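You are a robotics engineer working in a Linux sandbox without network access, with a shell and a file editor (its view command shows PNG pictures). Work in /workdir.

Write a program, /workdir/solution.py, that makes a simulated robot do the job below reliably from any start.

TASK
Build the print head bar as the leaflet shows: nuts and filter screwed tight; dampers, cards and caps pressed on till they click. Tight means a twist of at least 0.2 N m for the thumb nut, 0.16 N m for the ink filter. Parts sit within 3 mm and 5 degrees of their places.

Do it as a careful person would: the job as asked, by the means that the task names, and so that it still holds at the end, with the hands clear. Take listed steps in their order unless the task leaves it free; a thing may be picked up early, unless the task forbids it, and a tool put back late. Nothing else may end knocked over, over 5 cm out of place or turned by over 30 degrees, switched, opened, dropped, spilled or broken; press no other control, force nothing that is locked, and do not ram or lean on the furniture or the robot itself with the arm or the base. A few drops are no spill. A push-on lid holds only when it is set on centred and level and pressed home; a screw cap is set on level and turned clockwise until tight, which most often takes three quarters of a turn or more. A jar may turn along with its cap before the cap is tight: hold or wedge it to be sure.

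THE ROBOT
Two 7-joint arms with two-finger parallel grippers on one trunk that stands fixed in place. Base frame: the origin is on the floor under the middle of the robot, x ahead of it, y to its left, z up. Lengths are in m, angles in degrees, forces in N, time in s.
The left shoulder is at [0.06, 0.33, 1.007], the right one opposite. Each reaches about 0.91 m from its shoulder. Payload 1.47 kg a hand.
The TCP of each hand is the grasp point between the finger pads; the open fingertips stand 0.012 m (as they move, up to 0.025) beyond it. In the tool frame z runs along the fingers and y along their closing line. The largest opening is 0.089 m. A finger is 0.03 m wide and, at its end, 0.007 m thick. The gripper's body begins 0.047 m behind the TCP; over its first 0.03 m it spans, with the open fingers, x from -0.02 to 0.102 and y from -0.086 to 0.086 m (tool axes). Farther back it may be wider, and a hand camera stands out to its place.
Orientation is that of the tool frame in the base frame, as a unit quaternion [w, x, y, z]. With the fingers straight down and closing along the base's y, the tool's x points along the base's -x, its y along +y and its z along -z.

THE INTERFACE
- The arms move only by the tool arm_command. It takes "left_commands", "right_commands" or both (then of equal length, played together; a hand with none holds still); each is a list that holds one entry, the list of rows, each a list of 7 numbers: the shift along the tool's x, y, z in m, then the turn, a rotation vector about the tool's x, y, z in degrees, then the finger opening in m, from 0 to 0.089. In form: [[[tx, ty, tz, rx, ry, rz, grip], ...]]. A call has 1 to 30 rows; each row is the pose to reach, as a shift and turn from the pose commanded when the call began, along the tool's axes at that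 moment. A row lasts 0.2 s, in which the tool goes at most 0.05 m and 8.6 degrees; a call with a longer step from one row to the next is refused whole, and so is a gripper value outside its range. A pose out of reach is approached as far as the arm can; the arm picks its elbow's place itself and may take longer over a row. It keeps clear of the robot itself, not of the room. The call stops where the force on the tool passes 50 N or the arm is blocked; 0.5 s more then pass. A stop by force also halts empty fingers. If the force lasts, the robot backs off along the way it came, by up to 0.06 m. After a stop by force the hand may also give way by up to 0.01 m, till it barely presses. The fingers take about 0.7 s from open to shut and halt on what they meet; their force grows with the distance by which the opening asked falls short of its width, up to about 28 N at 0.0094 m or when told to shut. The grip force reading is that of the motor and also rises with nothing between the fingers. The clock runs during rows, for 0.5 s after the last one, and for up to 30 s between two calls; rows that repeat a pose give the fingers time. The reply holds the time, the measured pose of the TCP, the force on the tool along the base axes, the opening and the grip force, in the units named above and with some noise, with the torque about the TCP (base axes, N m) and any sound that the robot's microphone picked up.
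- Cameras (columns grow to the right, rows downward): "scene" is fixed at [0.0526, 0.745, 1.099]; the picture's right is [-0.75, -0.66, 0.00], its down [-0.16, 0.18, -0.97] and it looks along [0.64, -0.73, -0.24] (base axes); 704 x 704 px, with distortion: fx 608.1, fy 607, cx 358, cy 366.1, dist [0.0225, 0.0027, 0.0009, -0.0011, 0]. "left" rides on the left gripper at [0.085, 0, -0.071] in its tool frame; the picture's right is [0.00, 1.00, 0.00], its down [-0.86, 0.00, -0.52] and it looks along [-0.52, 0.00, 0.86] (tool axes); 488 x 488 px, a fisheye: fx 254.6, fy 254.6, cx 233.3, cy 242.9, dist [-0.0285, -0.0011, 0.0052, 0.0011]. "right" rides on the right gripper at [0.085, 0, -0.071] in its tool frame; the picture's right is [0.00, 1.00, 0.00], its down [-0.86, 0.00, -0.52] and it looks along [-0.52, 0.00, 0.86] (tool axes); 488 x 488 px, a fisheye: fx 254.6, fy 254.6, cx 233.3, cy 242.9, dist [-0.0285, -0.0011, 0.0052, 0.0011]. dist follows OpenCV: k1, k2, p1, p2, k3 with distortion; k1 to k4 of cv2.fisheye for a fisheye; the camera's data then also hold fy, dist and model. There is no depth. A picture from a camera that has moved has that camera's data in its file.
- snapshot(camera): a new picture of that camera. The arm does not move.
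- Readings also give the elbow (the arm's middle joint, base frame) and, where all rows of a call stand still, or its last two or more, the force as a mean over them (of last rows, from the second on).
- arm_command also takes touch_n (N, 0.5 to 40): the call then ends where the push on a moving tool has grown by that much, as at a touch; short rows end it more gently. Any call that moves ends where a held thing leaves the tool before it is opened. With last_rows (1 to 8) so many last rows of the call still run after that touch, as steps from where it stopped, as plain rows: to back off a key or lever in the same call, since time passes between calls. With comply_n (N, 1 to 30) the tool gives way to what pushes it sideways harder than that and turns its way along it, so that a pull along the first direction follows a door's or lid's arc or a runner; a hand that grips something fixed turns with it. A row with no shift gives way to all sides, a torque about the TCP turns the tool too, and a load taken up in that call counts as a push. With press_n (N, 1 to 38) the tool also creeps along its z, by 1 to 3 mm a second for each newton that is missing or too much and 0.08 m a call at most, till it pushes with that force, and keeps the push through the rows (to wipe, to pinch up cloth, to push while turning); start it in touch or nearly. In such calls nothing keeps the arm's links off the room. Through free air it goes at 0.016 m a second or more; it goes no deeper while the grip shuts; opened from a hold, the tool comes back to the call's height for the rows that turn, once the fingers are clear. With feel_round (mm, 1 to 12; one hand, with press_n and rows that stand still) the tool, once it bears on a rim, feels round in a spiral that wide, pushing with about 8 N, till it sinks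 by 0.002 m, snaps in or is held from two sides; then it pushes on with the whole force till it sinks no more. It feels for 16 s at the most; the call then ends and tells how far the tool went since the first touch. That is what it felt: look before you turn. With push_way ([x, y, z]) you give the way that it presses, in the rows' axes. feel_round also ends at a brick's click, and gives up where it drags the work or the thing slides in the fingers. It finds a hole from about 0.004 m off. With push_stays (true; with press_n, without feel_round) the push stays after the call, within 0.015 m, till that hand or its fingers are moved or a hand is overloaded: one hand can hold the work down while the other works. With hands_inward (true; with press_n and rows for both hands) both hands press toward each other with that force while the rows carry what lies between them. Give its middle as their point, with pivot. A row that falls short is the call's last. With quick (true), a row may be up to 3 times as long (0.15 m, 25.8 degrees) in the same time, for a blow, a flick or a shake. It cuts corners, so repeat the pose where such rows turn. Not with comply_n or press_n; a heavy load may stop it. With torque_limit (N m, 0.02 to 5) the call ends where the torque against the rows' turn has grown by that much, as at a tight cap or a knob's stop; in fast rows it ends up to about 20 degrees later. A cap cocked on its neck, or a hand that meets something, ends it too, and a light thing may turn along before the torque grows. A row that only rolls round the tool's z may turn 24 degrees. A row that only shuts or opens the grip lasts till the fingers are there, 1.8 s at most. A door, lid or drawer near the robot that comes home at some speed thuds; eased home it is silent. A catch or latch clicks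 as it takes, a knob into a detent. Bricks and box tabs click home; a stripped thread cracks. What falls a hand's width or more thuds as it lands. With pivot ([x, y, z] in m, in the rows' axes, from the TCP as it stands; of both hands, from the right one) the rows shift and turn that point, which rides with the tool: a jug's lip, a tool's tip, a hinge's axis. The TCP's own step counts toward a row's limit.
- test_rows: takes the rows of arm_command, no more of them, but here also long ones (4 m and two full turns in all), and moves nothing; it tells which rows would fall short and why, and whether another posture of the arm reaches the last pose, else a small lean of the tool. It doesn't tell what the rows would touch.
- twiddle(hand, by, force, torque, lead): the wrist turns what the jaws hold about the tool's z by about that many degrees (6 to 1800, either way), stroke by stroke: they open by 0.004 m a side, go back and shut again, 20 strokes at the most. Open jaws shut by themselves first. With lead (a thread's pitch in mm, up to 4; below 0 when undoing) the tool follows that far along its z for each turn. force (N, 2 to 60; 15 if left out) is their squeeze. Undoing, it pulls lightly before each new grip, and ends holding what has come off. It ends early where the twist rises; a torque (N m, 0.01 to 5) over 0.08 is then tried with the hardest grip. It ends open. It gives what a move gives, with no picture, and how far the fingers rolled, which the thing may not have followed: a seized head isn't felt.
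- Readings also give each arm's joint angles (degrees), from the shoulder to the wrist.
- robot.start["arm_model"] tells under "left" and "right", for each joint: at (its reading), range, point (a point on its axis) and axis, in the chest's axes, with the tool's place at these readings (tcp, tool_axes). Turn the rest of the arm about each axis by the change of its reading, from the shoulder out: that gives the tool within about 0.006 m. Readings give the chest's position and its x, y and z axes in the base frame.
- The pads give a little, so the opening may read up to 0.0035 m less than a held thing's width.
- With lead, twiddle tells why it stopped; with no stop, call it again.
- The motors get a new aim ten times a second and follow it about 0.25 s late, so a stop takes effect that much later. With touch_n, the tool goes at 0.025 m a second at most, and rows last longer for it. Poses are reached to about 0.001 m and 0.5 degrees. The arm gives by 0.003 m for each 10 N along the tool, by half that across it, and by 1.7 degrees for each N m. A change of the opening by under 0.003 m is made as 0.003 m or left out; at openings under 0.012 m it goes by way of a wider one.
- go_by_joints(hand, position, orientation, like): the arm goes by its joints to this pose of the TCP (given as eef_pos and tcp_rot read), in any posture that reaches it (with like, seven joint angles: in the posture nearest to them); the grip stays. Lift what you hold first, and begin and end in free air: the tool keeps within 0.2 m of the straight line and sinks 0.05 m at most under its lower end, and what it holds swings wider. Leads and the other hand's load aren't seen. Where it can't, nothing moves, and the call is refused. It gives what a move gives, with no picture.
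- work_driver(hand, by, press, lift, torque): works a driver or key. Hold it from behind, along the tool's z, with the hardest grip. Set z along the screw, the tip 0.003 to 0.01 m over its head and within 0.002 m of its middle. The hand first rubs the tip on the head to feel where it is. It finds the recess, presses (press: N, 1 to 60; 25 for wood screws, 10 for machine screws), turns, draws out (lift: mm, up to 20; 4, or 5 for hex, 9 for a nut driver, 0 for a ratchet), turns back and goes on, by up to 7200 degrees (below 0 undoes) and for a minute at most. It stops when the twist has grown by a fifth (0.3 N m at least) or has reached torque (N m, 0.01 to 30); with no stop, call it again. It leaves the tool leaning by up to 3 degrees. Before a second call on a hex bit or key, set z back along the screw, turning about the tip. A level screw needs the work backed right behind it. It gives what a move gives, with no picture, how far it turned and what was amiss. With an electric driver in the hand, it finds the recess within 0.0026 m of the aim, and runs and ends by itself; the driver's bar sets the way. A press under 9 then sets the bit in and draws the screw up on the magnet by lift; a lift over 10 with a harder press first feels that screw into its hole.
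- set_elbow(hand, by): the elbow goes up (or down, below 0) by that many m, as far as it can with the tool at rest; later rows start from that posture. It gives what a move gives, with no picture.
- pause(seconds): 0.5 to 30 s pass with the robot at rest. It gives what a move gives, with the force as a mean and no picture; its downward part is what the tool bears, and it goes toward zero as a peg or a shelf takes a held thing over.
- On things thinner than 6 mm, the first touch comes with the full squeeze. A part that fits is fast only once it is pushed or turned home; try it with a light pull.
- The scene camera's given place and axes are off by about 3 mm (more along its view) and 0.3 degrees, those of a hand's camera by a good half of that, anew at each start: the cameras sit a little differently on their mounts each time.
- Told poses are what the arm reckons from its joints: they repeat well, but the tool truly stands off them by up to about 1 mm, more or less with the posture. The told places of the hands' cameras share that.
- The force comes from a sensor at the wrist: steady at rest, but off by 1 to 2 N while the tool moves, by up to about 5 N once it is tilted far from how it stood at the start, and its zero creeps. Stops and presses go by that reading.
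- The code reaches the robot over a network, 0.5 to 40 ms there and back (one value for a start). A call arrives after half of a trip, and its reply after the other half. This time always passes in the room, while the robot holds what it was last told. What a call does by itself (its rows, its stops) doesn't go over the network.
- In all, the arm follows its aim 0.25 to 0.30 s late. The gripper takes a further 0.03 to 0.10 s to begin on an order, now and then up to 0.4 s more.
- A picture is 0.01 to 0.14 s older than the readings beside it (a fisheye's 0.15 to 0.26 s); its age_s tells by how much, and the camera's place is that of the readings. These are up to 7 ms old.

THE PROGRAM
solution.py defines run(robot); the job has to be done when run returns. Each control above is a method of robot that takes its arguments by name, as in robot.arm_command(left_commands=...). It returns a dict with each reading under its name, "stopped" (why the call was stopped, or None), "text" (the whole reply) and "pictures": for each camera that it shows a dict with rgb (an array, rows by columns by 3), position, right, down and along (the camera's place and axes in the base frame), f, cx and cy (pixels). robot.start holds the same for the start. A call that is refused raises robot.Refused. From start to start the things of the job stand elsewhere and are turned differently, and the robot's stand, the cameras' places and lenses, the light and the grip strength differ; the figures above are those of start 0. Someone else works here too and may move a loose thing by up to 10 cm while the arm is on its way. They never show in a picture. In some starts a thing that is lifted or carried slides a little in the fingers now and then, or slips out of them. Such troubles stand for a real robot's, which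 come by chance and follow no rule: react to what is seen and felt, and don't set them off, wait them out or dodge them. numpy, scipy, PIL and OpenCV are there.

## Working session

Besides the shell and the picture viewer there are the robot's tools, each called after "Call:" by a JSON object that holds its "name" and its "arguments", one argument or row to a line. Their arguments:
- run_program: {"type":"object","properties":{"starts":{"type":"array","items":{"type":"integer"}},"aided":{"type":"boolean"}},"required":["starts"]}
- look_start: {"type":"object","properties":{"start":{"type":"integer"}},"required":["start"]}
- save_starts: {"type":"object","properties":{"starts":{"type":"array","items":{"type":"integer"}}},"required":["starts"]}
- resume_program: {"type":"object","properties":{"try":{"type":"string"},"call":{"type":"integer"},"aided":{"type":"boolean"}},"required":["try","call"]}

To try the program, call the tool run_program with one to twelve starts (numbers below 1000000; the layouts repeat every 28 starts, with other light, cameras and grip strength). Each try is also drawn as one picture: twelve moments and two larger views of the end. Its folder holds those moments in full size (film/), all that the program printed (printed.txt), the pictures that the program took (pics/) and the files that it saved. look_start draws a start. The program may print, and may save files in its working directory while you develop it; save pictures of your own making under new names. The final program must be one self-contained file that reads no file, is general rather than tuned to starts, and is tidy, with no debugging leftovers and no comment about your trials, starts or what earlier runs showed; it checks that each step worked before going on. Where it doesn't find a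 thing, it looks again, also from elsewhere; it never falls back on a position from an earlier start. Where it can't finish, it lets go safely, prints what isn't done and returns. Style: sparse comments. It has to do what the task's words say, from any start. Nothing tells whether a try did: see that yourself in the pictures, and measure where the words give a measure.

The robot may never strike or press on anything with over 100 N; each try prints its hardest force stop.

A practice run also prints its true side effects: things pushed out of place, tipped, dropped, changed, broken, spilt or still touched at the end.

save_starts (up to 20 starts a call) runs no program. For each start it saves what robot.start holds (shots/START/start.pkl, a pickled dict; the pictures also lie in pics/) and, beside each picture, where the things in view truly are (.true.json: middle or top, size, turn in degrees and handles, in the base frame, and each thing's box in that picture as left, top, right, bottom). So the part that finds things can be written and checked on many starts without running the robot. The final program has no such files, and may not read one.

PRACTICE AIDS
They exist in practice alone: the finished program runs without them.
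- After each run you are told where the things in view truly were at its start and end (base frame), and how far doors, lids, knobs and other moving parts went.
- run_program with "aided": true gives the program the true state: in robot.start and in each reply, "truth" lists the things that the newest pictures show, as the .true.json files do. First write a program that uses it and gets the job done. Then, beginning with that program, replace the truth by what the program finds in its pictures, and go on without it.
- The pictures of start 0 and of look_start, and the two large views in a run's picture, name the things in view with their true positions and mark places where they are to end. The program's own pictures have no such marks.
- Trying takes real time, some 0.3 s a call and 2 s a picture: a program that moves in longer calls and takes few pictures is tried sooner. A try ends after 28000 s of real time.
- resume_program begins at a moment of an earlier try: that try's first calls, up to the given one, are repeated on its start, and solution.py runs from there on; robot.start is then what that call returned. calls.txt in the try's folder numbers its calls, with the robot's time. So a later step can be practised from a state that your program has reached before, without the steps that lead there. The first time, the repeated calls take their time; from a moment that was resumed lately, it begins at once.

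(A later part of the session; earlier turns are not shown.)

View /workdir/v/m.png

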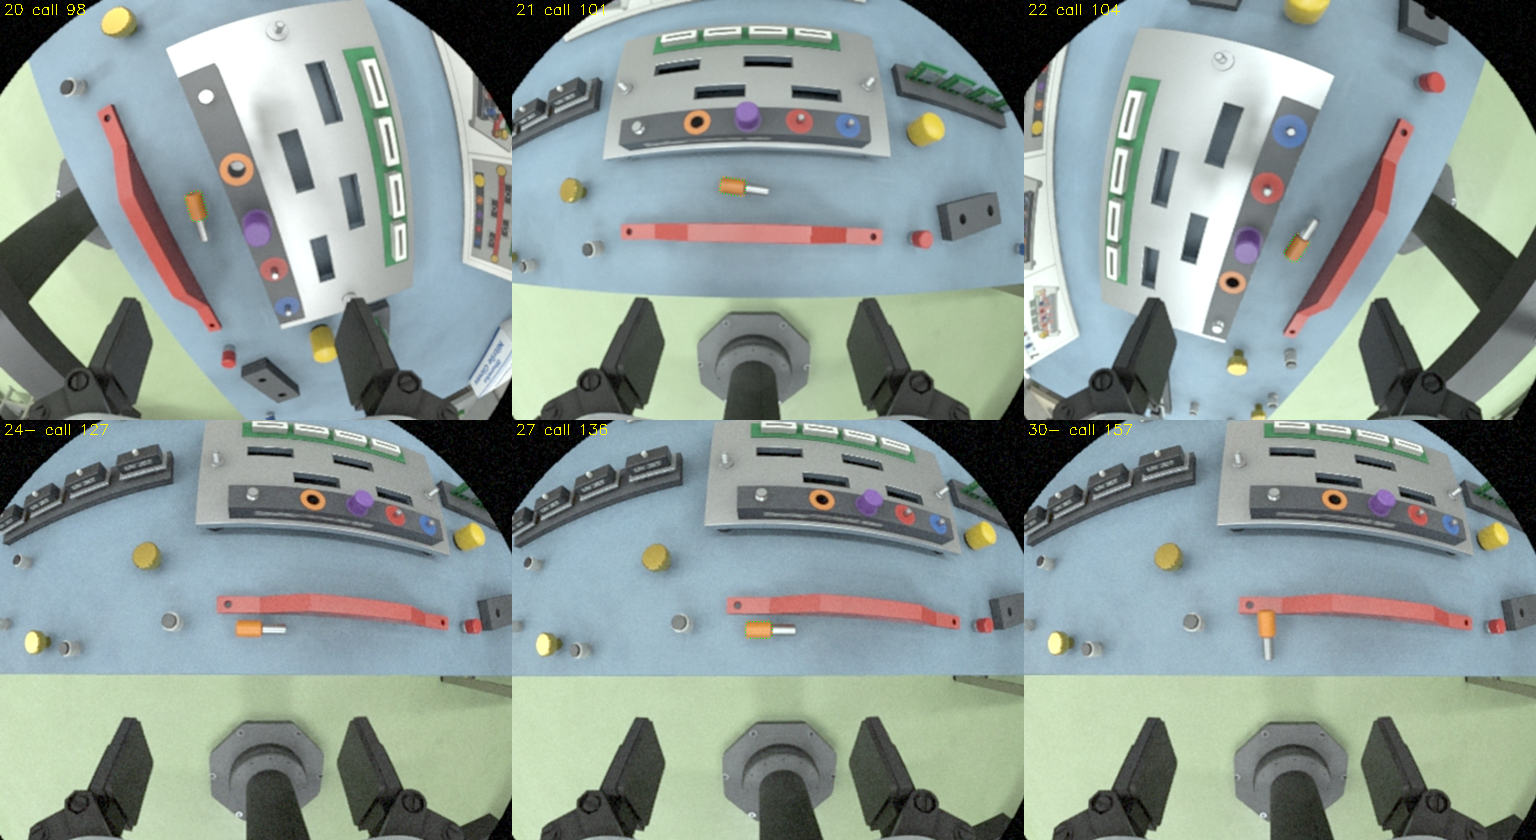

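```bash
cd /workdir/dev; wc -l *.py
```

```text
     8 ag.py
   144 arm.py
    17 bias.py
    13 build.py
    44 cam.py
    47 devmain.py
    32 devtools.py
    14 dt.py
    23 dv.py
    46 e1.py
    21 e2.py
    20 e3.py
    26 ev.py
     9 evs.py
    10 gp.py
     7 hk1.py
    27 hkd.py
    13 hp.py
    13 hv.py
    24 id1.py
    55 id2.py
    50 id3.py
    65 id4.py
    33 id5.py
    18 ih.py
    20 ihz.py
   672 job.py
     8 jr.py
    58 lib0.py
    14 lo.py
    22 meas.py
    11 mont.py
    14 o1.py
    15 pl.py
    12 pr.py
    15 sh.py
    30 sm.py
   115 stray.py
    22 t1.py
     9 t2.py
    11 t3.py
    19 t4.py
    16 t5.py
   343 vis.py
    17 vs.py
   236 world.py
  2458 total
```

```bash
cd /workdir/dev; cat vis.py
```

```text
import copy
import functools

import cv2
import numpy as np
from scipy.ndimage import distance_transform_edt, maximum_filter1d
from scipy.spatial import ConvexHull
from scipy.spatial.transform import Rotation

TABLE_Z = 0.74
UP = np.array([0.0, 0.0, 1.0])


# ---------------------------------------------------------------- poses

def pose(p=(0, 0, 0), rot=None):
    T = np.eye(4)
    T[:3, 3] = p
    if rot is not None:
        T[:3, :3] = rot
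    return T


def turn(axis, degrees):
    return Rotation.from_euler(axis, degrees, degrees=True).as_matrix()


def flat(x, y, z, yaw=0.0):
    return pose((x, y, z), turn('z', yaw))


def apply(T, points):
    return np.asarray(points, float) @ T[:3, :3].T + T[:3, 3]


def twist(v):
    """The pose for a shift in m and a rotation vector in radians."""
    return pose(v[:3], Rotation.from_rotvec(v[3:]).as_matrix())


def untwist(T):
    return np.r_[T[:3, 3], Rotation.from_matrix(T[:3, :3]).as_rotvec()]


def unit(v):
    return v / np.maximum(np.linalg.norm(v, axis=-1, keepdims=True), 1e-12)


def yaw_of(T):
    return float(np.degrees(np.arctan2(-T[0, 1], T[1, 1])))


inv = np.linalg.inv


# ---------------------------------------------------------------- shapes (written in mm)

COLOURS = dict(
    table=(110, 140, 158), black=(42, 44, 46), pad=(32, 33, 32), slot=(45, 55, 62), dark=(78, 78, 80),
    steel=(150, 148, 142), white=(185, 185, 178), socket=(225, 225, 212), green=(35, 105, 55),
    card=(22, 70, 38), red=(165, 45, 42), blue=(40, 75, 150), purple=(95, 50, 130),
    orange=(195, 110, 45), yellow=(185, 155, 35), brass=(130, 112, 42), rack=(70, 72, 76))


class Solid:
    """A convex body of one colour; `edges` tells whether its outline is used for fitting."""

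    def __init__(self, corners, colour, edges=True):
        self.corners = np.asarray(corners, float) / 1000
        self.planes = np.unique(ConvexHull(self.corners).equations.round(7), axis=0)
        self.colour = np.array(COLOURS[colour], float)
        self.edges = edges
        self.low, self.middle, self.high = self.corners.min(0), self.corners.mean(0), self.corners.max(0)
        self.radius = np.linalg.norm(self.corners - self.middle, axis=1).max()

    def distance(self, points):
        return (points @ self.planes[:, :3].T + self.planes[:, 3]).max(1)

    def entry(self, origin, rays):
        """How far each ray goes before it enters the solid."""
        out = np.full(len(rays), np.inf)
        to = self.middle - origin
        near = to @ to - (rays @ to) ** 2 < self.radius ** 2
        if near.any():
            slope = rays[near] @ self.planes[:, :3].T
            slope[np.abs(slope) < 1e-9] = 1e-9
            t = -(self.planes[:, :3] @ origin + self.planes[:, 3]) / slope
            first, last = np.where(slope < 0, t, 0).max(1), np.where(slope > 0, t, np.inf).min(1)
            out[near] = np.where((first < last) & (first > 0), first, np.inf)
        return out


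def box(dx, dy, z0, z1, colour, x=0.0, y=0.0, edges=True):
    return Solid([(x + a * dx / 2, y + b * dy / 2, z) for a in (-1, 1) for b in (-1, 1) for z in (z0, z1)],
                 colour, edges)


def drum(rings, colour, x=0.0, y=0.0, edges=True):
    """A round body from (height, diameter) pairs."""
    a = np.arange(24) * np.pi / 12
    return Solid([(x + 0.503 * d * np.cos(t), y + 0.503 * d * np.sin(t), z) for z, d in rings for t in a],
                 colour, edges)


def first_hit(bodies, origin, rays):
    """The solid that each ray meets first (an index into the flat list, -1 for none), and how far away."""
    depth, which, k = np.full(len(rays), np.inf), np.full(len(rays), -1), 0
    for solids, T in bodies:
        o, d = (origin - T[:3, 3]) @ T[:3, :3], rays @ T[:3, :3]
        for solid in solids:
            t = solid.entry(o, d)
            which[t < depth] = k
            depth = np.minimum(depth, t)
            k += 1
    return which, depth


def palette(bodies):
    return np.array([s.colour for solids, _ in bodies for s in solids] + [COLOURS['table']])


# ---------------------------------------------------------------- pictures

MOUNT = pose((0.085, 0, -0.071), np.array([[0, 1, 0], [-0.8565, 0, -0.5162], [-0.5162, 0, 0.8565]]).T)


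class View:
    """A picture of a hand camera. `mount` is the camera's true pose in its told pose."""

    def __init__(self, pic, mount=np.eye(4), fingers=()):
        self.told = pose(pic['position'], np.array([pic['right'], pic['down'], pic['along']]).T)
        self.tool = self.told @ inv(MOUNT)
        self.focal = np.array([pic['f'], pic['fy']])
        self.centre = np.array([pic['cx'], pic['cy']])
        self.k = pic['dist']
        self.remount(mount)
        self.rgb = np.asarray(pic['rgb'], np.float32)
        self.size = np.array(self.rgb.shape[1::-1])
        self.hand = (fingers, self.tool)
        self.balance()

    def remount(self, mount):
        self.T = self.told @ mount
        self.origin = self.T[:3, 3]

    def bend(self, angle):
        t = angle * angle
        return 1 + t * (self.k[0] + t * (self.k[1] + t * (self.k[2] + t * self.k[3])))

    def project(self, points):
        q = (points - self.origin) @ self.T[:3, :3]
        r = np.hypot(q[..., 0], q[..., 1]) + 1e-12
        angle = np.arctan2(r, q[..., 2])
        return q[..., :2] * (angle * self.bend(angle) / r)[..., None] * self.focal + self.centre

    def rays(self, pixels):
        q = (np.asarray(pixels, float) - self.centre) / self.focal
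        r = np.linalg.norm(q, axis=-1) + 1e-12
        angle = r
        for _ in range(5):
            angle = r / self.bend(angle)
        return np.concatenate([q * (np.sin(angle) / r)[..., None], np.cos(angle)[..., None]], -1) @ self.T[:3, :3].T

    def on_level(self, pixels, z):
        d = self.rays(pixels)
        return self.origin + d * ((z - self.origin[2]) / np.minimum(d[..., 2], -1e-3))[..., None]

    def shows(self, pixels, margin=6):
        """Inside the lens circle and not behind the gripper's body."""
        u, v = pixels[..., 0], pixels[..., 1]
        return ((u > margin) & (u < self.size[0] - margin) & (v > margin) & (v < 0.78 * self.size[1])
                & (np.linalg.norm(pixels - self.centre, axis=-1) < 0.52 * self.size[0] - margin))

    def sample(self, pixels):
        shape = pixels.shape[:-1]
        at = pixels.reshape(-1, 2).astype(np.float32)
        n = len(at)
        at = np.concatenate([at, np.zeros((-n % 1024, 2), np.float32)]).reshape(-1, 1024, 2)
        out = cv2.remap(self.rgb, at, None, cv2.INTER_LINEAR, borderMode=cv2.BORDER_REPLICATE)
        return out.reshape(-1, 3)[:n].reshape(*shape, 3)

    def balance(self):
        """Scale the colours so that the bench top has its usual one."""
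        grid = np.stack(np.meshgrid(*[np.arange(10, s, 8.0) for s in self.size]), -1).reshape(-1, 2)
        at, seen = self.on_level(grid, TABLE_Z), self.sample(grid)
        top = self.shows(grid) & (np.abs(at[:, 0] - 0.70) < 0.2) & (np.abs(at[:, 1]) < 0.55) & (seen.sum(1) > 150)
        if top.sum() > 30:
            blue = (seen[top, 2] - seen[top, 0]) / seen[top].sum(1)
            bench = seen[top][blue > 0.6 * np.percentile(blue, 90)]
            if len(bench) > 10:
                self.rgb = self.rgb * (COLOURS['table'] / np.median(bench, 0)).astype(np.float32)


class Outline:
    """Points on the visible outlines of a body, each with the colour step expected across it."""

    def __init__(self, view, solids, T, others=(), spacing=3.0):
        self.view = view
        eye = apply(inv(T), view.origin)
        points, tangents, owner = [np.zeros((0, 3))], [np.zeros((0, 3))], []
        self.index = []
        for k, solid in enumerate(solids):
            q = (apply(T, solid.corners) - view.origin)
            ahead = unit(q.mean(0))
            if not solid.edges or (q @ ahead).min() < 0.005:
                continue
            right = unit(np.cross(view.T[:3, 1], ahead))
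            plane = q @ np.array([right, np.cross(ahead, right)]).T / (q @ ahead)[:, None]
            ring = ConvexHull(plane).vertices
            path = solid.corners[np.r_[ring, ring[0]]]
            run = np.r_[0, np.cumsum(np.linalg.norm(np.diff(unit(path - eye), axis=0), axis=1))] * view.focal[0]
            n = max(8, int(run[-1] / spacing))
            at = (np.arange(n) + 0.5) * run[-1] / n
            i = np.searchsorted(run, at) - 1
            share = (at - run[i]) / (run[i + 1] - run[i])
            points.append(path[i] + share[:, None] * (path[i + 1] - path[i]))
            tangents.append(unit(path[i + 1] - path[i]))
            owner += [k] * n
            self.index += [(k, ring[a], ring[(a + 1) % len(ring)], s) for a, s in zip(i, share)]
        points, tangents, owner = np.vstack(points), np.vstack(tangents), np.array(owner, int)
        pixels = view.project(apply(T, points))
        along = unit(view.project(apply(T, points + 1e-4 * tangents)) - pixels)
        normals = along[:, ::-1] * (1, -1)
        bodies = [(solids, T), *others]
        colours = palette(bodies)
        hits, _ = first_hit(bodies, view.origin, np.vstack([view.rays(pixels + k * normals) for k in (-1, 1, 2.5)]))
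        inner, outer, beyond = hits.reshape(3, -1)
        a, b = colours[owner], colours[outer]
        # the colour mix that tells the two sides apart best, whatever their shading
        spread = 0.09 * (a[:, :, None] * a[:, None] + b[:, :, None] * b[:, None]) + 80 * np.eye(3)
        mix = np.linalg.solve(spread, (a - b)[..., None])[..., 0]
        keep = (view.shows(pixels) & (inner == owner) & (np.abs(b - colours[beyond]).max(1) < 20)
                & ((mix * (a - b)).sum(1) > 1.5))
        mix[(a.max(1) < 50) & (b.sum(1) > 300)] = -1
        self.points, self.normals, self.owner = points[keep], normals[keep], owner[keep]
        self.mix = mix[keep] / (mix * (a - b))[keep].sum(1, keepdims=True)
        self.index = np.array(self.index).reshape(-1, 4)[keep]

    def pixels(self, T):
        return self.view.project(apply(T, self.points))

    def steps(self, pixels, gap=1.3):
        """The colour step across the outline at these pixels, about 1 where it is as expected."""
        across = self.view.sample(pixels - gap * self.normals) - self.view.sample(pixels + gap * self.normals)
        return (across * self.mix).sum(-1)

    def search(self, T, reach):
        """Where the nearest strong edge lies for each point, and how well it shows."""
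        pixels = self.pixels(T)
        offsets = np.arange(-reach, reach + 0.01, 0.5)
        steps = self.steps(pixels + offsets[:, None, None] * self.normals, 1.0)
        peak = (steps[1:-1] >= steps[:-2]) & (steps[1:-1] > steps[2:])
        rank = np.where(peak, steps[1:-1] * (1 - 0.4 * (offsets[1:-1, None] / reach) ** 2), -1)
        i, n = rank.argmax(0) + 1, np.arange(len(pixels))
        before, top, after = steps[i - 1, n], steps[i, n], steps[i + 1, n]
        shift = offsets[i] + 0.25 * (before - after) / np.minimum(before - 2 * top + after, -1e-6)
        weight = np.where(rank.max(0) > 0.1, np.clip(top / 0.4, 0, 1), 0)
        return pixels + np.where(weight > 0, shift, 0)[:, None] * self.normals, weight

    def misfit(self, T, edges):
        return ((self.pixels(T) - edges) * self.normals).sum(1)


def solve(misfit, weight, x, prior, scale, rounds=4):
    """Robust least squares; `prior` holds each unknown's expected spread about zero."""
    for _ in range(rounds):
        r = misfit(x)
        J = np.stack([(misfit(x + e * 1e-3) - r) / 1e-3 for e in np.diag(prior)], 1)
        w = weight / (1 + (r / scale) ** 2) ** 2 / 1.5 ** 2
        x = x - prior * np.linalg.solve(J.T @ (J * w[:, None]) + np.eye(len(x)), J.T @ (w * r) + x / prior)
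    return x


def fit(views, solids, T, others, spread, pivot=(0, 0, 0), reaches=(5, 3, 2)):
    """Refine a body's pose. `spread`: how far it may be off along (mm) and about (degrees) its axes.
    Gives the pose and the share of its outline that shows."""
    prior = np.r_[np.array(spread[:3]) / 1000, np.radians(spread[3:])] + 1e-7
    before, after = T @ pose(pivot), inv(pose(pivot))
    x = np.zeros(6)

    def misfit(v):
        return np.concatenate([o.misfit(before @ twist(v) @ after, e) for o, e in zip(outlines, edges)])

    for reach in reaches:
        outlines = [Outline(view, solids, T, [view.hand, *others]) for view in views]
        outlines = [o for o in outlines if len(o.points) >= 8]
        if not outlines:
            return T, 0.0
        edges, weights = zip(*[o.search(T, reach) for o in outlines])
        weight = np.concatenate(weights)
        x = solve(misfit, weight, x, prior, reach / 3)
        T = before @ twist(x) @ after
    return T, float(np.mean(np.minimum(2 * weight, 1) * (np.abs(misfit(x)) < 1.5)))


def resembles(seen, colour):
    """Whether pixels have this colour, under any shading."""
    colour = np.asarray(colour, float)
    grey, own_grey = seen.mean(-1), colour.mean(-1)
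    tint, own_tint = seen - grey[..., None], colour - own_grey[..., None]
    strength = np.linalg.norm(own_tint, axis=-1)
    along = (tint * unit(own_tint)).sum(-1)
    across = np.linalg.norm(tint - along[..., None] * unit(own_tint), axis=-1)
    glare = np.clip((seen.max(-1) - 195) / 25, 0, 1)
    hue = (across < 4 + (0.17 + 0.25 * glare) * along) & (along > 0.35 * strength * np.clip(grey / own_grey, 0.5, 1))
    plain = np.linalg.norm(tint - own_tint, axis=-1) < 10 + 0.08 * grey
    return np.where(strength > 25, hue, plain & (grey > 0.5 * own_grey) & (grey < 1.5 * own_grey + 45))


def likeness(view, solids, T, others):
    """The share of a body's area that shows in its own colours."""
    corners = view.project(apply(T, np.vstack([s.corners for s in solids])))
    axes = [np.linspace(lo, hi, 24) for lo, hi in zip(corners.min(0), corners.max(0))]
    grid = np.stack(np.meshgrid(*axes), -1).reshape(-1, 2)
    grid = grid[view.shows(grid)]
    if not len(grid):
        return 0.0
    hit, _ = first_hit([(solids, T), view.hand, *others], view.origin, view.rays(grid))
    own = np.isin(hit, [k for k, s in enumerate(solids) if s.edges])
    if own.sum() < 10:
        return 0.0
    return float(resembles(view.sample(grid[own]), np.array([s.colour for s in solids])[hit[own]]).mean())


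def sweep(view, solids, rest, others, spots, yaws, under=()):
    """For each spot on the bench, the best outline score of a body resting there, and its yaw."""
    best, best_yaw = np.full(len(spots), -1.0), np.zeros(len(spots))
    tiles = np.floor(spots[:, :2] / 0.04)
    for tile in np.unique(tiles, axis=0):
        here = np.flatnonzero((tiles == tile).all(1))
        middle = spots[here].mean(0)
        gap = np.clip(0.0017 * view.focal[0] / np.linalg.norm(middle - view.origin), 1.3, 4)
        for k, yaw in enumerate(yaws):
            if k % 4 == 0:
                T = flat(*middle, np.mean(yaws[k:k + 4])) @ rest
                outline = Outline(view, solids, T, [(under, T), view.hand, *others], spacing=2 * gap)
            if len(outline.points) < 10:
                continue
            points = apply(flat(0, 0, 0, yaw) @ rest, outline.points)
            score = np.clip(outline.steps(view.project(points + spots[here, None]), gap), -0.3, 0.8).mean(1)
            better = score > best[here]
            best[here[better]], best_yaw[here[better]] = score[better], yaw
    return best, best_yaw
```

```bash
cd /workdir/dev; cat world.py
```

```text
from vis import *  #local


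# ---------------------------------------------------------------- the things of the job (mm, z up from the foot)

DECK, MANIFOLD, SOCKET = 26.5, 48.7, 37.4
PORT_X, SOCKET_X, ROW_X, STUD_Y = -57.8, 52.9, 17.4, 118.0
HEAD_SLOTS = [(ROW_X, -22), (ROW_X, 66), (-ROW_X, -66), (-ROW_X, 22)]
SOCKET_YS = (66, 22, -22, -66)
PORT_YS = dict(blue=-85, red=-45, purple=-5, orange=35, yellow=85)


def plate_solids():
    solids = [box(25.5, 189, DECK, DECK + 2, 'green', SOCKET_X), box(23.6, 209, DECK, MANIFOLD, 'dark', PORT_X),
              box(147.5, 269.5, DECK - 8, DECK, 'steel', edges=False), box(147.5, 269.5, DECK, DECK + 0.02, 'steel')]
    solids += [box(14.9, 46.7, DECK, DECK + 0.05, 'slot', x, y) for x, y in HEAD_SLOTS]
    for y in SOCKET_YS:
        solids += [box(10.9, 36, DECK + 2, SOCKET, 'socket', SOCKET_X, y),
                   box(3.5, 26.4, SOCKET, SOCKET + 0.05, 'dark', SOCKET_X, y)]
    for colour in ('blue', 'red', 'purple', 'orange'):
        solids.append(drum([(MANIFOLD, 20.8), (MANIFOLD + 0.05, 20.8)], colour, PORT_X, PORT_YS[colour]))
    for colour, size, height, shade in (('blue', 5, 9, 'steel'), ('red', 5, 9, 'steel'), ('yellow', 9, 8, 'steel'),
                                        ('purple', 14, 0.1, 'black'), ('orange', 12, 0.1, 'black')):
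        solids.append(drum([(MANIFOLD, size), (MANIFOLD + height, size)], shade, PORT_X, PORT_YS[colour], False))
    for y in (-STUD_Y, STUD_Y):
        solids += [drum([(DECK, 14), (DECK + 3.6, 14)], 'steel', 0, y, False),
                   drum([(DECK, 5.5), (DECK + 19.5, 5.5)], 'steel', 0, y, False)]
    return solids


def knob(foot, foot_colour, z0, z1, size, bevel, colour, foot_shows=True):
    return [drum([(z0, size - 2.5), (z0 + 1.3, size), (z1 - bevel, size), (z1, size - 2 * bevel)], colour),
            drum([(0, foot), (z0, foot)], foot_colour, edges=foot_shows)]


class Kind:
    """A kind of part. The jaws close along its y, on `width`, with their tips `grip` above its foot.
    `key` is a point of its first solid to look for; `rack` is what it stands in, `lift` above the bench.
    `solids` is its look from above while it stands, `shape` its look from any side."""

    def __init__(self, name, solids, width, grip, key, yaws=(0,), rack=(), lift=0.0, play=7, shape=None):
        self.name, self.solids, self.rack, self.yaws = name, solids, list(rack), list(yaws)
        self.width, self.grip, self.lift, self.play = width / 1000, grip / 1000, lift / 1000, play / 1000
        self.shape = shape or [copy.copy(s) for s in solids]
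        for solid in self.shape:
            solid.edges = True
        self.key = np.array(key) / 1000
        self.round = len(self.yaws) == 1
        self.corners = np.vstack([s.corners for s in self.shape])
        self.half = np.abs(self.corners[:, :2]).max(0)
        self.height = self.corners[:, 2].max()


HALF_TURN = range(-90, 90, 5)
PLATE = Kind('base plate', plate_solids(), 0, 0, (SOCKET_X, 0, DECK + 2), range(-30, 30, 2))
NIPPLE = drum([(36.4, 4.4), (43.2, 4.4), (44.2, 3.4)], 'white')
HEAD = Kind('print head', [NIPPLE, box(17.2, 45.2, 27, 36.4, 'black'), box(17.2, 45.2, 16.3, 27, 'black', edges=False),
                           box(25.6, 51.8, 16.25, 16.3, 'steel'), box(25.6, 51.8, 12.7, 16.25, 'rack', edges=False)],
            46, 24.5, (0, 0, 43), HALF_TURN, [box(40, 80, -6, 8, 'rack', edges=False)], 6, 4,
            [NIPPLE, box(17.2, 45.2, 16.3, 36.4, 'black'), box(25.6, 51.8, 12.7, 16.3, 'steel'),
             box(13, 45, 0, 12.7, 'brass')])
BRIDGE = Kind('clamp bridge',
              [Solid([(a * x, b * 7.4, z) for a in (-1, 1) for b in (-1, 1) for x, z in ((90, 7), (50, 33.7))], 'red'),
               box(254.5, 14.8, 0, 7, 'red')], 15, 24.5, (0, 0, 33), range(-90, 90, 2), play=6)
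NUT = Kind('thumb nut', knob(13.4, 'brass', 16, 29.3, 25.0, 1.4, 'brass'), 25, 17, (0, 0, 28))
DAMPER = Kind('ink damper', [drum([(20.6, 13.2), (23.9, 13.2), (24.6, 11.8)], 'black'),
                             drum([(0, 15.9), (20, 15.9), (20.6, 14.7)], 'white')], 16, 8, (0, 0, 24.5))
CARD = Kind('driver card', [box(3.1, 35.8, 8.4, 47.6, 'card'), box(9.2, 22.5, 22, 43, 'card'),
                            box(12.1, 19.7, 24, 42.6, 'steel', edges=False), box(1.6, 24, 0, 8.4, 'brass', edges=False)],
            36.3, 26, (0, 0, 47), HALF_TURN, [box(36, 66, -6, 8, 'rack', edges=False)], 6, 2.5,
            [box(3.1, 35.8, 8.4, 47.6, 'card'), box(12.1, 19.7, 24, 42.6, 'steel'), box(1.6, 24, 0, 8.4, 'brass')])
BLUE_CAP = Kind('blue cap', knob(14, 'steel', 11, 28, 17.4, 1.7, 'blue', False), 17.5, 13, (0, 0, 26))
RED_CAP = Kind('red cap', knob(14, 'steel', 11, 28, 17.4, 1.7, 'red', False), 17.5, 13, (0, 0, 26))
HOLDER = [drum([(-6, 44), (14, 44)], 'rack', edges=False)]
SENSOR = Kind('level sensor', knob(12, 'steel', 21.2, 40, 16.4, 1.4, 'purple', False), 16.5, 25, (0, 0, 38),
              rack=HOLDER, lift=6)
HEATER = Kind('ink heater', knob(10, 'dark', 21.4, 43.8, 14.6, 1.3, 'orange', False), 15, 26, (0, 0, 42),
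              rack=HOLDER, lift=6)
FILTER = Kind('ink filter', knob(23, 'black', 6, 41.3, 29.4, 3.7, 'yellow'), 29.5, 18, (0, 0, 39))
PARTS = HEAD, BRIDGE, NUT, DAMPER, CARD, BLUE_CAP, RED_CAP, SENSOR, HEATER, FILTER


class Thing:
    """A part and its pose. A stray one does not stand on the bench or in its rack."""

    def __init__(self, kind, T, quality=1.0, stray=False):
        self.kind, self.T, self.quality, self.stray = kind, T, quality, stray

    @property
    def at(self):
        return self.T[:3, 3]

    @property
    def body(self):
        return self.kind.shape if self.stray else self.kind.solids + self.kind.rack, self.T

    def overlaps(self, other):
        return any((np.abs(apply(inv(a.T), b.at)[:2]) < a.kind.half + 0.8 * b.kind.half.min()).all()
                   for a, b in ((self, other), (other, self)))


class Seat:
    """A part's place on the plate. The part meets the rim `rim` above it and, once it is in, comes to rest at most
    `entry` above it, from where it is pressed till it clicks or twisted to `torque`."""

    def __init__(self, kind, x, y, z, rim, entry, clicks=False, torque=0.0):
        self.kind, self.T = kind, flat(x / 1000, y / 1000, z / 1000, 90 * (kind is BRIDGE))
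        self.rim, self.entry, self.clicks, self.torque = rim / 1000, entry / 1000, clicks, torque
        self.filled, self.fast = False, not (clicks or torque)


def leaflet():
    """The seats in the order of the leaflet's steps."""
    return ([Seat(HEAD, x, y, DECK - 12.9, 13, 8) for x, y in HEAD_SLOTS]
            + [Seat(BRIDGE, 0, 0, DECK + 4.8, 18, 7)]
            + [Seat(NUT, 0, y, DECK + 12.2, 11.4, 9.4, torque=0.28) for y in (STUD_Y, -STUD_Y)]
            + [Seat(DAMPER, x, y, DECK + 24.9, 7.3, 4.5, True) for x, y in HEAD_SLOTS]
            + [Seat(CARD, SOCKET_X, y, SOCKET - 5.1, 7, 9, True) for y in SOCKET_YS]
            + [Seat(BLUE_CAP, PORT_X, PORT_YS['blue'], MANIFOLD + 0.7, 9.7, 6.5, True),
               Seat(RED_CAP, PORT_X, PORT_YS['red'], MANIFOLD + 0.7, 9.7, 6.5, True),
               Seat(SENSOR, PORT_X, PORT_YS['purple'], MANIFOLD - 21, 22, 10),
               Seat(HEATER, PORT_X, PORT_YS['orange'], MANIFOLD - 21, 22, 10),
               Seat(FILTER, PORT_X, PORT_YS['yellow'], MANIFOLD + 0.9, 9, 7, torque=0.23)])


def fingertip(opening):
    """How far the fingertips stand beyond the TCP."""
    return 0.0248 - 0.056 + np.sqrt(0.056 ** 2 - (opening / 2 - 0.0085) ** 2)


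def fingers(opening):
    tip, w, solids = 1000 * fingertip(opening), 500 * opening + 0.05, []
    for s in (1, -1):
        solids += [box(30, 5.8, tip - 42, tip, 'pad', 0, s * (w + 4.36)),
                   box(29.4, 1.46, tip - 41, tip, 'pad', 0, s * (w + 0.73)),
                   box(15.3, 6.55, tip - 42, tip - 10.1, 'pad', 0, s * (w + 10.53)),
                   box(28, 44, tip - 75, tip - 36, 'pad', 0, s * (w + 22), edges=False)]
    return solids


PALM = [box(40, 100, -77, -47, 'pad', edges=False), drum([(-220, 92), (-77, 92)], 'white', edges=False),
        box(36, 40, -92, -50, 'pad', 85, edges=False)]
BENCH = [box(3000, 3000, -1000, 0, 'table')], pose(UP * TABLE_Z)


@functools.lru_cache(maxsize=None)
def hand_points(opening):
    """Points on the fingers, their links, the palm and the camera."""
    tip, w = fingertip(opening), opening / 2
    points = [(x * half, s * (w + y), tip - z)
              for half, n, ys, zs in ((0.015, 9, (0, 0.0073), (0, 0.005, 0.01, 0.016, 0.023, 0.03, 0.04)),
                                      (0.0077, 5, (0.0138,), (0.01, 0.016, 0.023, 0.03)),
                                      (0.014, 3, (0.015, 0.024, 0.033, 0.042), (0.038, 0.055)))
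              for x in np.linspace(-1, 1, n) for y in ys for z in zs for s in (-1, 1)]
    return np.vstack([points, *[s.corners[s.corners[:, 2] > -0.1] for s in PALM]])


def way_in(tool):
    """The direction from which the jaws come over a thing: as near to straight up as their tilt allows."""
    return unit(UP - tool[2, 1] * tool[:3, 1])


def gap(points, bodies):
    """The least distance between these points and these bodies."""
    least = 0.05
    for solids, T in bodies:
        local = apply(inv(T), points)
        low, high = local.min(0) - least, local.max(0) + least
        for s in solids:
            if (s.high > low).all() and (s.low < high).all():
                least = min(least, s.distance(local).min())
    return least


def clearance(tool, opening, bodies):
    """The least distance between the hand and these bodies on its way down to a pose."""
    points = apply(tool, hand_points(opening))
    return gap(np.vstack([points, points + 0.008 * way_in(tool)]), bodies)


def detect(view, kind, others, plate=None, near=None, within=0.0, most=6):
    """The things of this kind that a picture shows standing on the bench."""
    x, y = np.meshgrid(np.arange(0.474, 0.88, 0.002), np.arange(-0.56, 0.56, 0.002))
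    spots = np.stack([x.ravel(), y.ravel(), np.full(x.size, TABLE_Z + kind.lift)], 1)
    if near is not None:
        spots = spots[np.linalg.norm(spots[:, :2] - near[:2], axis=1) < within]
    if plate is not None:
        spots = spots[(np.abs(apply(inv(plate), spots)[:, :2]) > PLATE.half + 0.004).any(1)]
    if len(spots):
        pixels = view.project(spots + kind.key * UP)
        spots = spots[view.shows(pixels) & resembles(view.sample(pixels), kind.solids[0].colour)]
    if not len(spots):
        return []
    rest = pose(kind.key * (-1, -1, 0))
    score, yaw = sweep(view, kind.solids, rest, others, spots, kind.yaws, kind.rack)
    found = []
    for _ in range(most):
        k = score.argmax()
        if score[k] < 0.2:
            break
        T = flat(*spots[k], yaw[k]) @ rest
        around = [(kind.rack, T), *others]
        T, shown = fit([view], kind.solids, T, around, (3, 3, 0, 0, 0, 0 if kind.round else 5))
        alike = likeness(view, kind.solids, T, around)
        corners = apply(T, kind.corners)
        bare = first_hit([view.hand], view.origin, unit(corners - view.origin))[0] < 0
        whole = (view.shows(view.project(corners)) * (0.4 + 0.6 * bare)).mean()
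        found.append(Thing(kind, T, shown * np.sqrt(alike) * whole))
        found[-1].parts = shown, alike, score[k]  #dev
        score[np.linalg.norm(spots - spots[k], axis=1) < 0.016] = -1
    return found


def calibrate(views, plate):
    """The camera's true mount and the plate's pose, from views that show the plate and the fingers."""
    prior = np.r_[[0.003] * 3, [0.004] * 3, 0.005, 0.005, 0.001, 0.02, [0.0003] * 3 * len(views)]
    x = np.zeros(len(prior))

    def poses(v):
        for view, slack in zip(views, v[10:].reshape(-1, 3)):
            view.remount(twist(v[:6]))
            yield pose(slack) @ plate @ twist(np.r_[v[6:9], 0, 0, v[9]])
            yield view.tool

    def misfit(v):
        return np.concatenate([o.misfit(T, e) for o, T, e in zip(outlines, poses(v), edges)])

    for reach in (9, 6, 4, 3, 2):
        now = list(poses(x))
        outlines = []
        for view, T in zip(views, now[::2]):
            outlines += [Outline(view, PLATE.solids, T, [view.hand]), Outline(view, *view.hand, [(PLATE.solids, T)])]
        edges, weights = zip(*[o.search(T, reach) for o, T in zip(outlines, now)])
        x = solve(misfit, np.concatenate(weights), x, prior, reach / 3)
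    shown = np.mean(np.concatenate(weights) * (np.abs(misfit(x)) < 1))
    return twist(x[:6]), plate @ twist(np.r_[x[6:9], 0, 0, x[9]]), shown
```

```bash
cd /workdir/dev; cat stray.py; cat arm.py
```

```text
from world import *  #local


# ---------------------------------------------------------------- parts that lie anyhow

WAYS = np.array([(np.cos(2.4 * k) * np.sqrt(1 - z * z), np.sin(2.4 * k) * np.sqrt(1 - z * z), z)
                 for k, z in enumerate(np.linspace(-0.995, 0.995, 200))])


@functools.lru_cache(maxsize=None)
class Skin:
    """Points spread over a kind's surface, with the area that each shows when seen from each of the WAYS."""

    def __init__(self, kind, count=400):
        rng = np.random.default_rng(0)
        hulls = [ConvexHull(s.corners) for s in kind.shape]
        corners = np.vstack([h.points[h.simplices] for h in hulls])
        normals = np.vstack([h.equations[:, :3] for h in hulls])
        owner = np.concatenate([[k] * len(h.simplices) for k, h in enumerate(hulls)])
        area = np.linalg.norm(np.cross(corners[:, 1] - corners[:, 0], corners[:, 2] - corners[:, 0]), axis=1) / 2
        face = rng.choice(len(area), 40 * count, p=area / area.sum())
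        points = (rng.dirichlet((1, 1, 1), len(face))[..., None] * corners[face]).sum(1)
        outside = np.all([s.distance(points + 2e-4 * normals[face]) > 0 for s in kind.shape], 0)
        self.dense, self.middle = points[outside], points[outside].mean(0)
        self.points, face = self.dense[:count], face[outside][:count]
        self.owner, self.shows = owner[face], []
        for way in WAYS:
            _, depth = first_hit([(kind.shape, np.eye(4))], 5 * way, unit(self.points - 5 * way))
            bare = depth > np.linalg.norm(self.points - 5 * way, axis=1) - 5e-4
            self.shows.append(bare * np.maximum(normals[face] @ way, 0))
        self.shows = np.array(self.shows, np.float32) 


class Clues:
    """A picture's evidence for a kind's colours round a place, where known bodies don't explain them."""
    SIZE = 256

    def __init__(self, view, kind, bodies, centre, radius):
        ahead = unit(centre - view.origin)
        right = unit(np.cross(view.T[:3, 1], ahead))
        self.origin, self.axes = view.origin, np.array([right, np.cross(ahead, right), ahead]).T
        self.focal = self.SIZE / 2 * np.linalg.norm(centre - view.origin) / radius
        grid = np.stack(np.meshgrid(*[np.arange(self.SIZE) + 0.5 - self.SIZE / 2] * 2), -1).reshape(-1, 2)
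        rays = unit(np.c_[grid, np.full(len(grid), self.focal)]) @ self.axes.T
        pixels, bodies = view.project(view.origin + rays), [view.hand, *bodies]
        seen, (which, depth) = view.sample(pixels), first_hit(bodies, view.origin, rays)
        self.depth = np.where(view.shows(pixels), depth * (rays @ ahead) + 0.003, 0)
        known = np.zeros(len(rays), bool)
        for shift in (0, 1, -1, self.SIZE, -self.SIZE):
            known |= resembles(seen, palette(bodies)[np.roll(which, shift)])
        own = np.array([resembles(seen, s.colour) for s in kind.shape])
        self.maps = np.where(own, 1.0 - known, np.where(known, -1.0, 0.4 * own.any(0) - 0.3)).astype(np.float32)

    def look_up(self, local):
        """The cell in which each point lies (in this picture's axes), and whether it can be seen."""
        cell = np.clip(local[..., :2] * (self.focal / local[..., 2:]) + self.SIZE / 2, 0, self.SIZE - 1).astype(int)
        cell = cell[..., 1] * self.SIZE + cell[..., 0]
        return cell, local[..., 2] < self.depth[cell]

    def heat(self, points, size):
        """How much of the kind shows round these points."""
        width = int(size * self.focal / np.linalg.norm(points.mean(0) - self.origin)) + 1
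        smooth = cv2.blur(self.maps.max(0).reshape(self.SIZE, -1), (width, width)).ravel()
        cell, bare = self.look_up((points - self.origin) @ self.axes)
        return smooth[cell] * bare

    def score(self, skin, at, rot):
        """The area that speaks for each of these poses, less the area against it."""
        way = np.einsum('ni,nij->nj', unit(self.origin - at), rot)
        local = skin.points @ (self.axes.T @ rot).transpose(0, 2, 1) + ((at - self.origin) @ self.axes)[:, None]
        cell, bare = self.look_up(local)
        return (self.maps[skin.owner, cell] * bare * skin.shows[(way @ WAYS.T).argmax(1)]).sum(1)


def locate(views, kind, bodies, centre, radius, guess=None):
    """The likeliest pose of a part that lies anyhow within `radius` of `centre`, or near to a guess."""
    rng, skin = np.random.default_rng(0), Skin(kind)
    middle, size = skin.middle, np.linalg.norm(skin.points.std(0))
    clues = [Clues(view, kind, bodies, centre, radius + 2 * size) for view in views]

    def score(at, rot):
        foot = at - rot @ middle
        sunk = np.maximum(0, TABLE_Z - 0.001 - foot[:, 2] - (rot[:, 2] @ kind.corners.T).min(1))
        return sum(c.score(skin, foot, rot) for c in clues) / len(clues) / skin.shows.sum(1).mean() - 30 * sunk

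    if guess is None:
        side, heights = np.arange(-radius, radius, 0.004), np.arange(0.006, 0.1, 0.004)
        spots = np.stack(np.meshgrid(centre[0] + side, centre[1] + side, TABLE_Z + heights), -1).reshape(-1, 3)
        heat = sum(c.heat(spots, min(size * 1.5, 0.025)) for c in clues)
        seeds = []
        for _ in range(3):
            seeds.append(spots[heat.argmax()])
            heat[np.linalg.norm(spots - seeds[-1], axis=1) < 0.02] = -np.inf
        at = np.repeat(seeds, (2000, 1000, 1000), 0) + rng.normal(0, 0.004, (4000, 3))
        rot = Rotation.from_quat(rng.normal(size=(4000, 4))).as_matrix()
    else:
        at = apply(guess, middle) + rng.normal(0, 0.003, (1000, 3))
        rot = Rotation.from_rotvec(rng.normal(0, 0.2, (1000, 3))).as_matrix() @ guess[:3, :3]
    value = score(at, rot)
    for keep in np.geomspace(80, 6, 14).astype(int):
        best = np.argsort(-value)[:keep]
        scale = np.geomspace(0.05, 1, 30)[:, None, None] * np.r_[0, np.ones(29)][:, None, None]
        swing = (rng.normal(0, 0.25, (30, keep, 3)) * scale).reshape(-1, 3)
        at = (at[best] + rng.normal(0, 0.25 * size, (30, keep, 3)) * scale).reshape(-1, 3)
        rot = Rotation.from_rotvec(swing).as_matrix() @ np.tile(rot[best], (30, 1, 1))
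        value = score(at, rot)
        best = value.reshape(30, keep).argmax(0) * keep + np.arange(keep)
        at, rot, value = at[best], rot[best], value[best]
    found = []
    for a, r, v in zip(at, rot, value):
        T, shown = fit(views, kind.shape, pose(a - r @ middle, r), bodies, (2, 2, 2, 5, 5, 5), middle)
        v = float(score(apply(T, middle)[None], T[None, :3, :3])[0])
        found.append(Thing(kind, T, shown * np.sqrt(np.clip(v, 0, 1)), True))
        found[-1].parts = shown, v  #dev
    return max(found, key=lambda t: t.quality)
from stray import *  #local


# ---------------------------------------------------------------- the arms

SHOULDER = dict(left=np.array([0.06, 0.33, 1.007]), right=np.array([0.06, -0.33, 1.007]))
POSTURE = [20, 30, -15, 95, 5, 50, 0]
OPEN = 0.089


def attitude(heading, lean):
    """Fingers down, the camera toward `heading`, the fingertips leaning that way by `lean`."""
    return turn('z', heading) @ turn('y', -lean) @ np.diag([1.0, -1.0, -1.0])


def heading_of(T):
    return float(np.degrees(np.arctan2(T[0, 1], -T[1, 1])))


def raised(T, height):
    return pose(UP * height) @ T


def apart(a, b):
    """The distance in m and the angle in degrees between two poses."""
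    off = untwist(inv(a) @ b)
    return np.linalg.norm(off[:3]), np.degrees(np.linalg.norm(off[3:]))


class Setback(Exception):
    """A step did not work and is to be tried anew."""


class Slip(Setback):
    """The held part has left the fingers, at this place."""

    def __init__(self, kind, place):
        super().__init__(f'the {kind.name} slipped out of the fingers')
        self.place = place


class Arm:
    """One arm. `load` is the held part, with its pose in the tool's frame."""

    def __init__(self, robot, side):
        self.robot, self.side = robot, side
        self.sign = 1 if side == 'left' else -1
        self.mount, self.skew, self.grip = np.eye(4), np.zeros(6), OPEN
        self.load, self.span, self.clicked = None, 0.0, False
        self.read(robot.start)

    def read(self, reply):
        w, x, y, z = reply[self.side + '_tcp_rot']
        self.told = pose(reply[self.side + '_eef_pos'], Rotation.from_quat([x, y, z, w]).as_matrix())
        self.tool = self.told @ twist(self.skew)
        self.force = np.array(reply[self.side + '_ft_force'])
        self.opening = reply[self.side + '_opening']
        self.joints = reply[self.side + '_joint angles']
        self.clicked |= 'snap' in reply['text']
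        trace(self, reply)  #dev
        if self.load and self.opening < self.span:
            kind, self.load = self.load.kind, None
            raise Slip(kind, self.tool[:3, 3])
        return reply

    @property
    def part(self):
        """Where the held part is."""
        return self.tool @ self.load.T

    def hold(self, kind, T, span):
        """Note a part in the hand; it counts as lost once the jaws are closer than `span`."""
        self.load, self.span = Thing(kind, T), span

    def stretch(self, T):
        """The distance from shoulder to wrist that a tool pose needs; the arm is straight at 0.648 m."""
        w = T[:3, 3] - 0.247 * T[:3, 2] - SHOULDER[self.side]
        along = w @ T[:3, 2]
        return np.hypot(along, np.linalg.norm(w - along * T[:3, 2]) - 0.076)

    @property
    def wound(self):
        """Whether the shoulder has drifted toward the ends of its joints."""
        return max(abs(self.joints[k] - POSTURE[k]) for k in (0, 2)) > 68

    def is_at(self, T):
        distance, angle = apart(self.tool, T)
        return distance < 0.005 and angle < 3

    def command(self, rows, **options):
        rows = [[*map(float, row), float(self.grip)] for row in rows]
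        return self.read(self.robot.arm_command(**{self.side + '_commands': [rows]}, **options))

    def move(self, *path, step=0.04, grip=None, settle=1, **options):
        """Go through the poses of `path` in rows of at most `step` m; tells whether the call was stopped."""
        self.grip = self.grip if grip is None else grip
        poses = [self.tool]
        for goal in path:
            here = poses[-1]
            shift, swing = goal[:3, 3] - here[:3, 3], untwist(inv(here) @ goal)[3:]
            n = int(max(np.linalg.norm(shift) / step, np.degrees(np.linalg.norm(swing)) / 8)) + 1
            poses += [pose(shift * k / n) @ here @ twist(np.r_[0, 0, 0, swing * k / n]) for k in range(1, n + 1)]
        poses += poses[-1:] * settle
        for k in range(0, len(poses) - 1, 30):
            rows = [untwist(inv(poses[k]) @ T) * (1, 1, 1, *[180 / np.pi] * 3) for T in poses[k + 1:k + 31]]
            if self.command(rows, **options)['stopped']:
                return True
        return False

    def rise(self, height, step=0.008):
        self.move(pose(height * way_in(self.tool)) @ self.tool, step=step)

    def nudge(self, shift, rows=1):
        """Shift the commanded pose, whatever the arm has given way."""
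        row = np.r_[shift @ self.tool[:3, :3], 0, 0, 0]
        self.command([row * k / rows for k in range(1, rows + 1)] + [row])

    def jaws(self, opening):
        self.grip = float(np.clip(opening, 0, OPEN))
        self.command([np.zeros(6)])

    def release(self, play):
        self.load = None
        self.jaws(self.opening + 2 * play)

    def swing_to(self, T):
        """Go by the joints, into the posture nearest to the usual one; tells whether the arm got there."""
        x, y, z, w = Rotation.from_matrix(T[:3, :3]).as_quat()
        try:
            self.read(self.robot.go_by_joints(hand=self.side, position=T[:3, 3].tolist(), orientation=[w, x, y, z],
                                              like=POSTURE))
        except self.robot.Refused as refusal:
            note('! refused', refusal)  #dev
            return False
        return self.is_at(T)

    def look(self):
        """A picture, once the arm has stopped swaying."""
        self.read(self.robot.pause(seconds=0.7))
        view = View(self.robot.snapshot(camera=self.side)['pictures'][self.side], self.mount, fingers(self.opening))
        self.tool = view.tool
        self.skew = 0.6 * self.skew + 0.4 * untwist(inv(self.told) @ view.tool)
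        keep(self, view)  #dev
        return view
```

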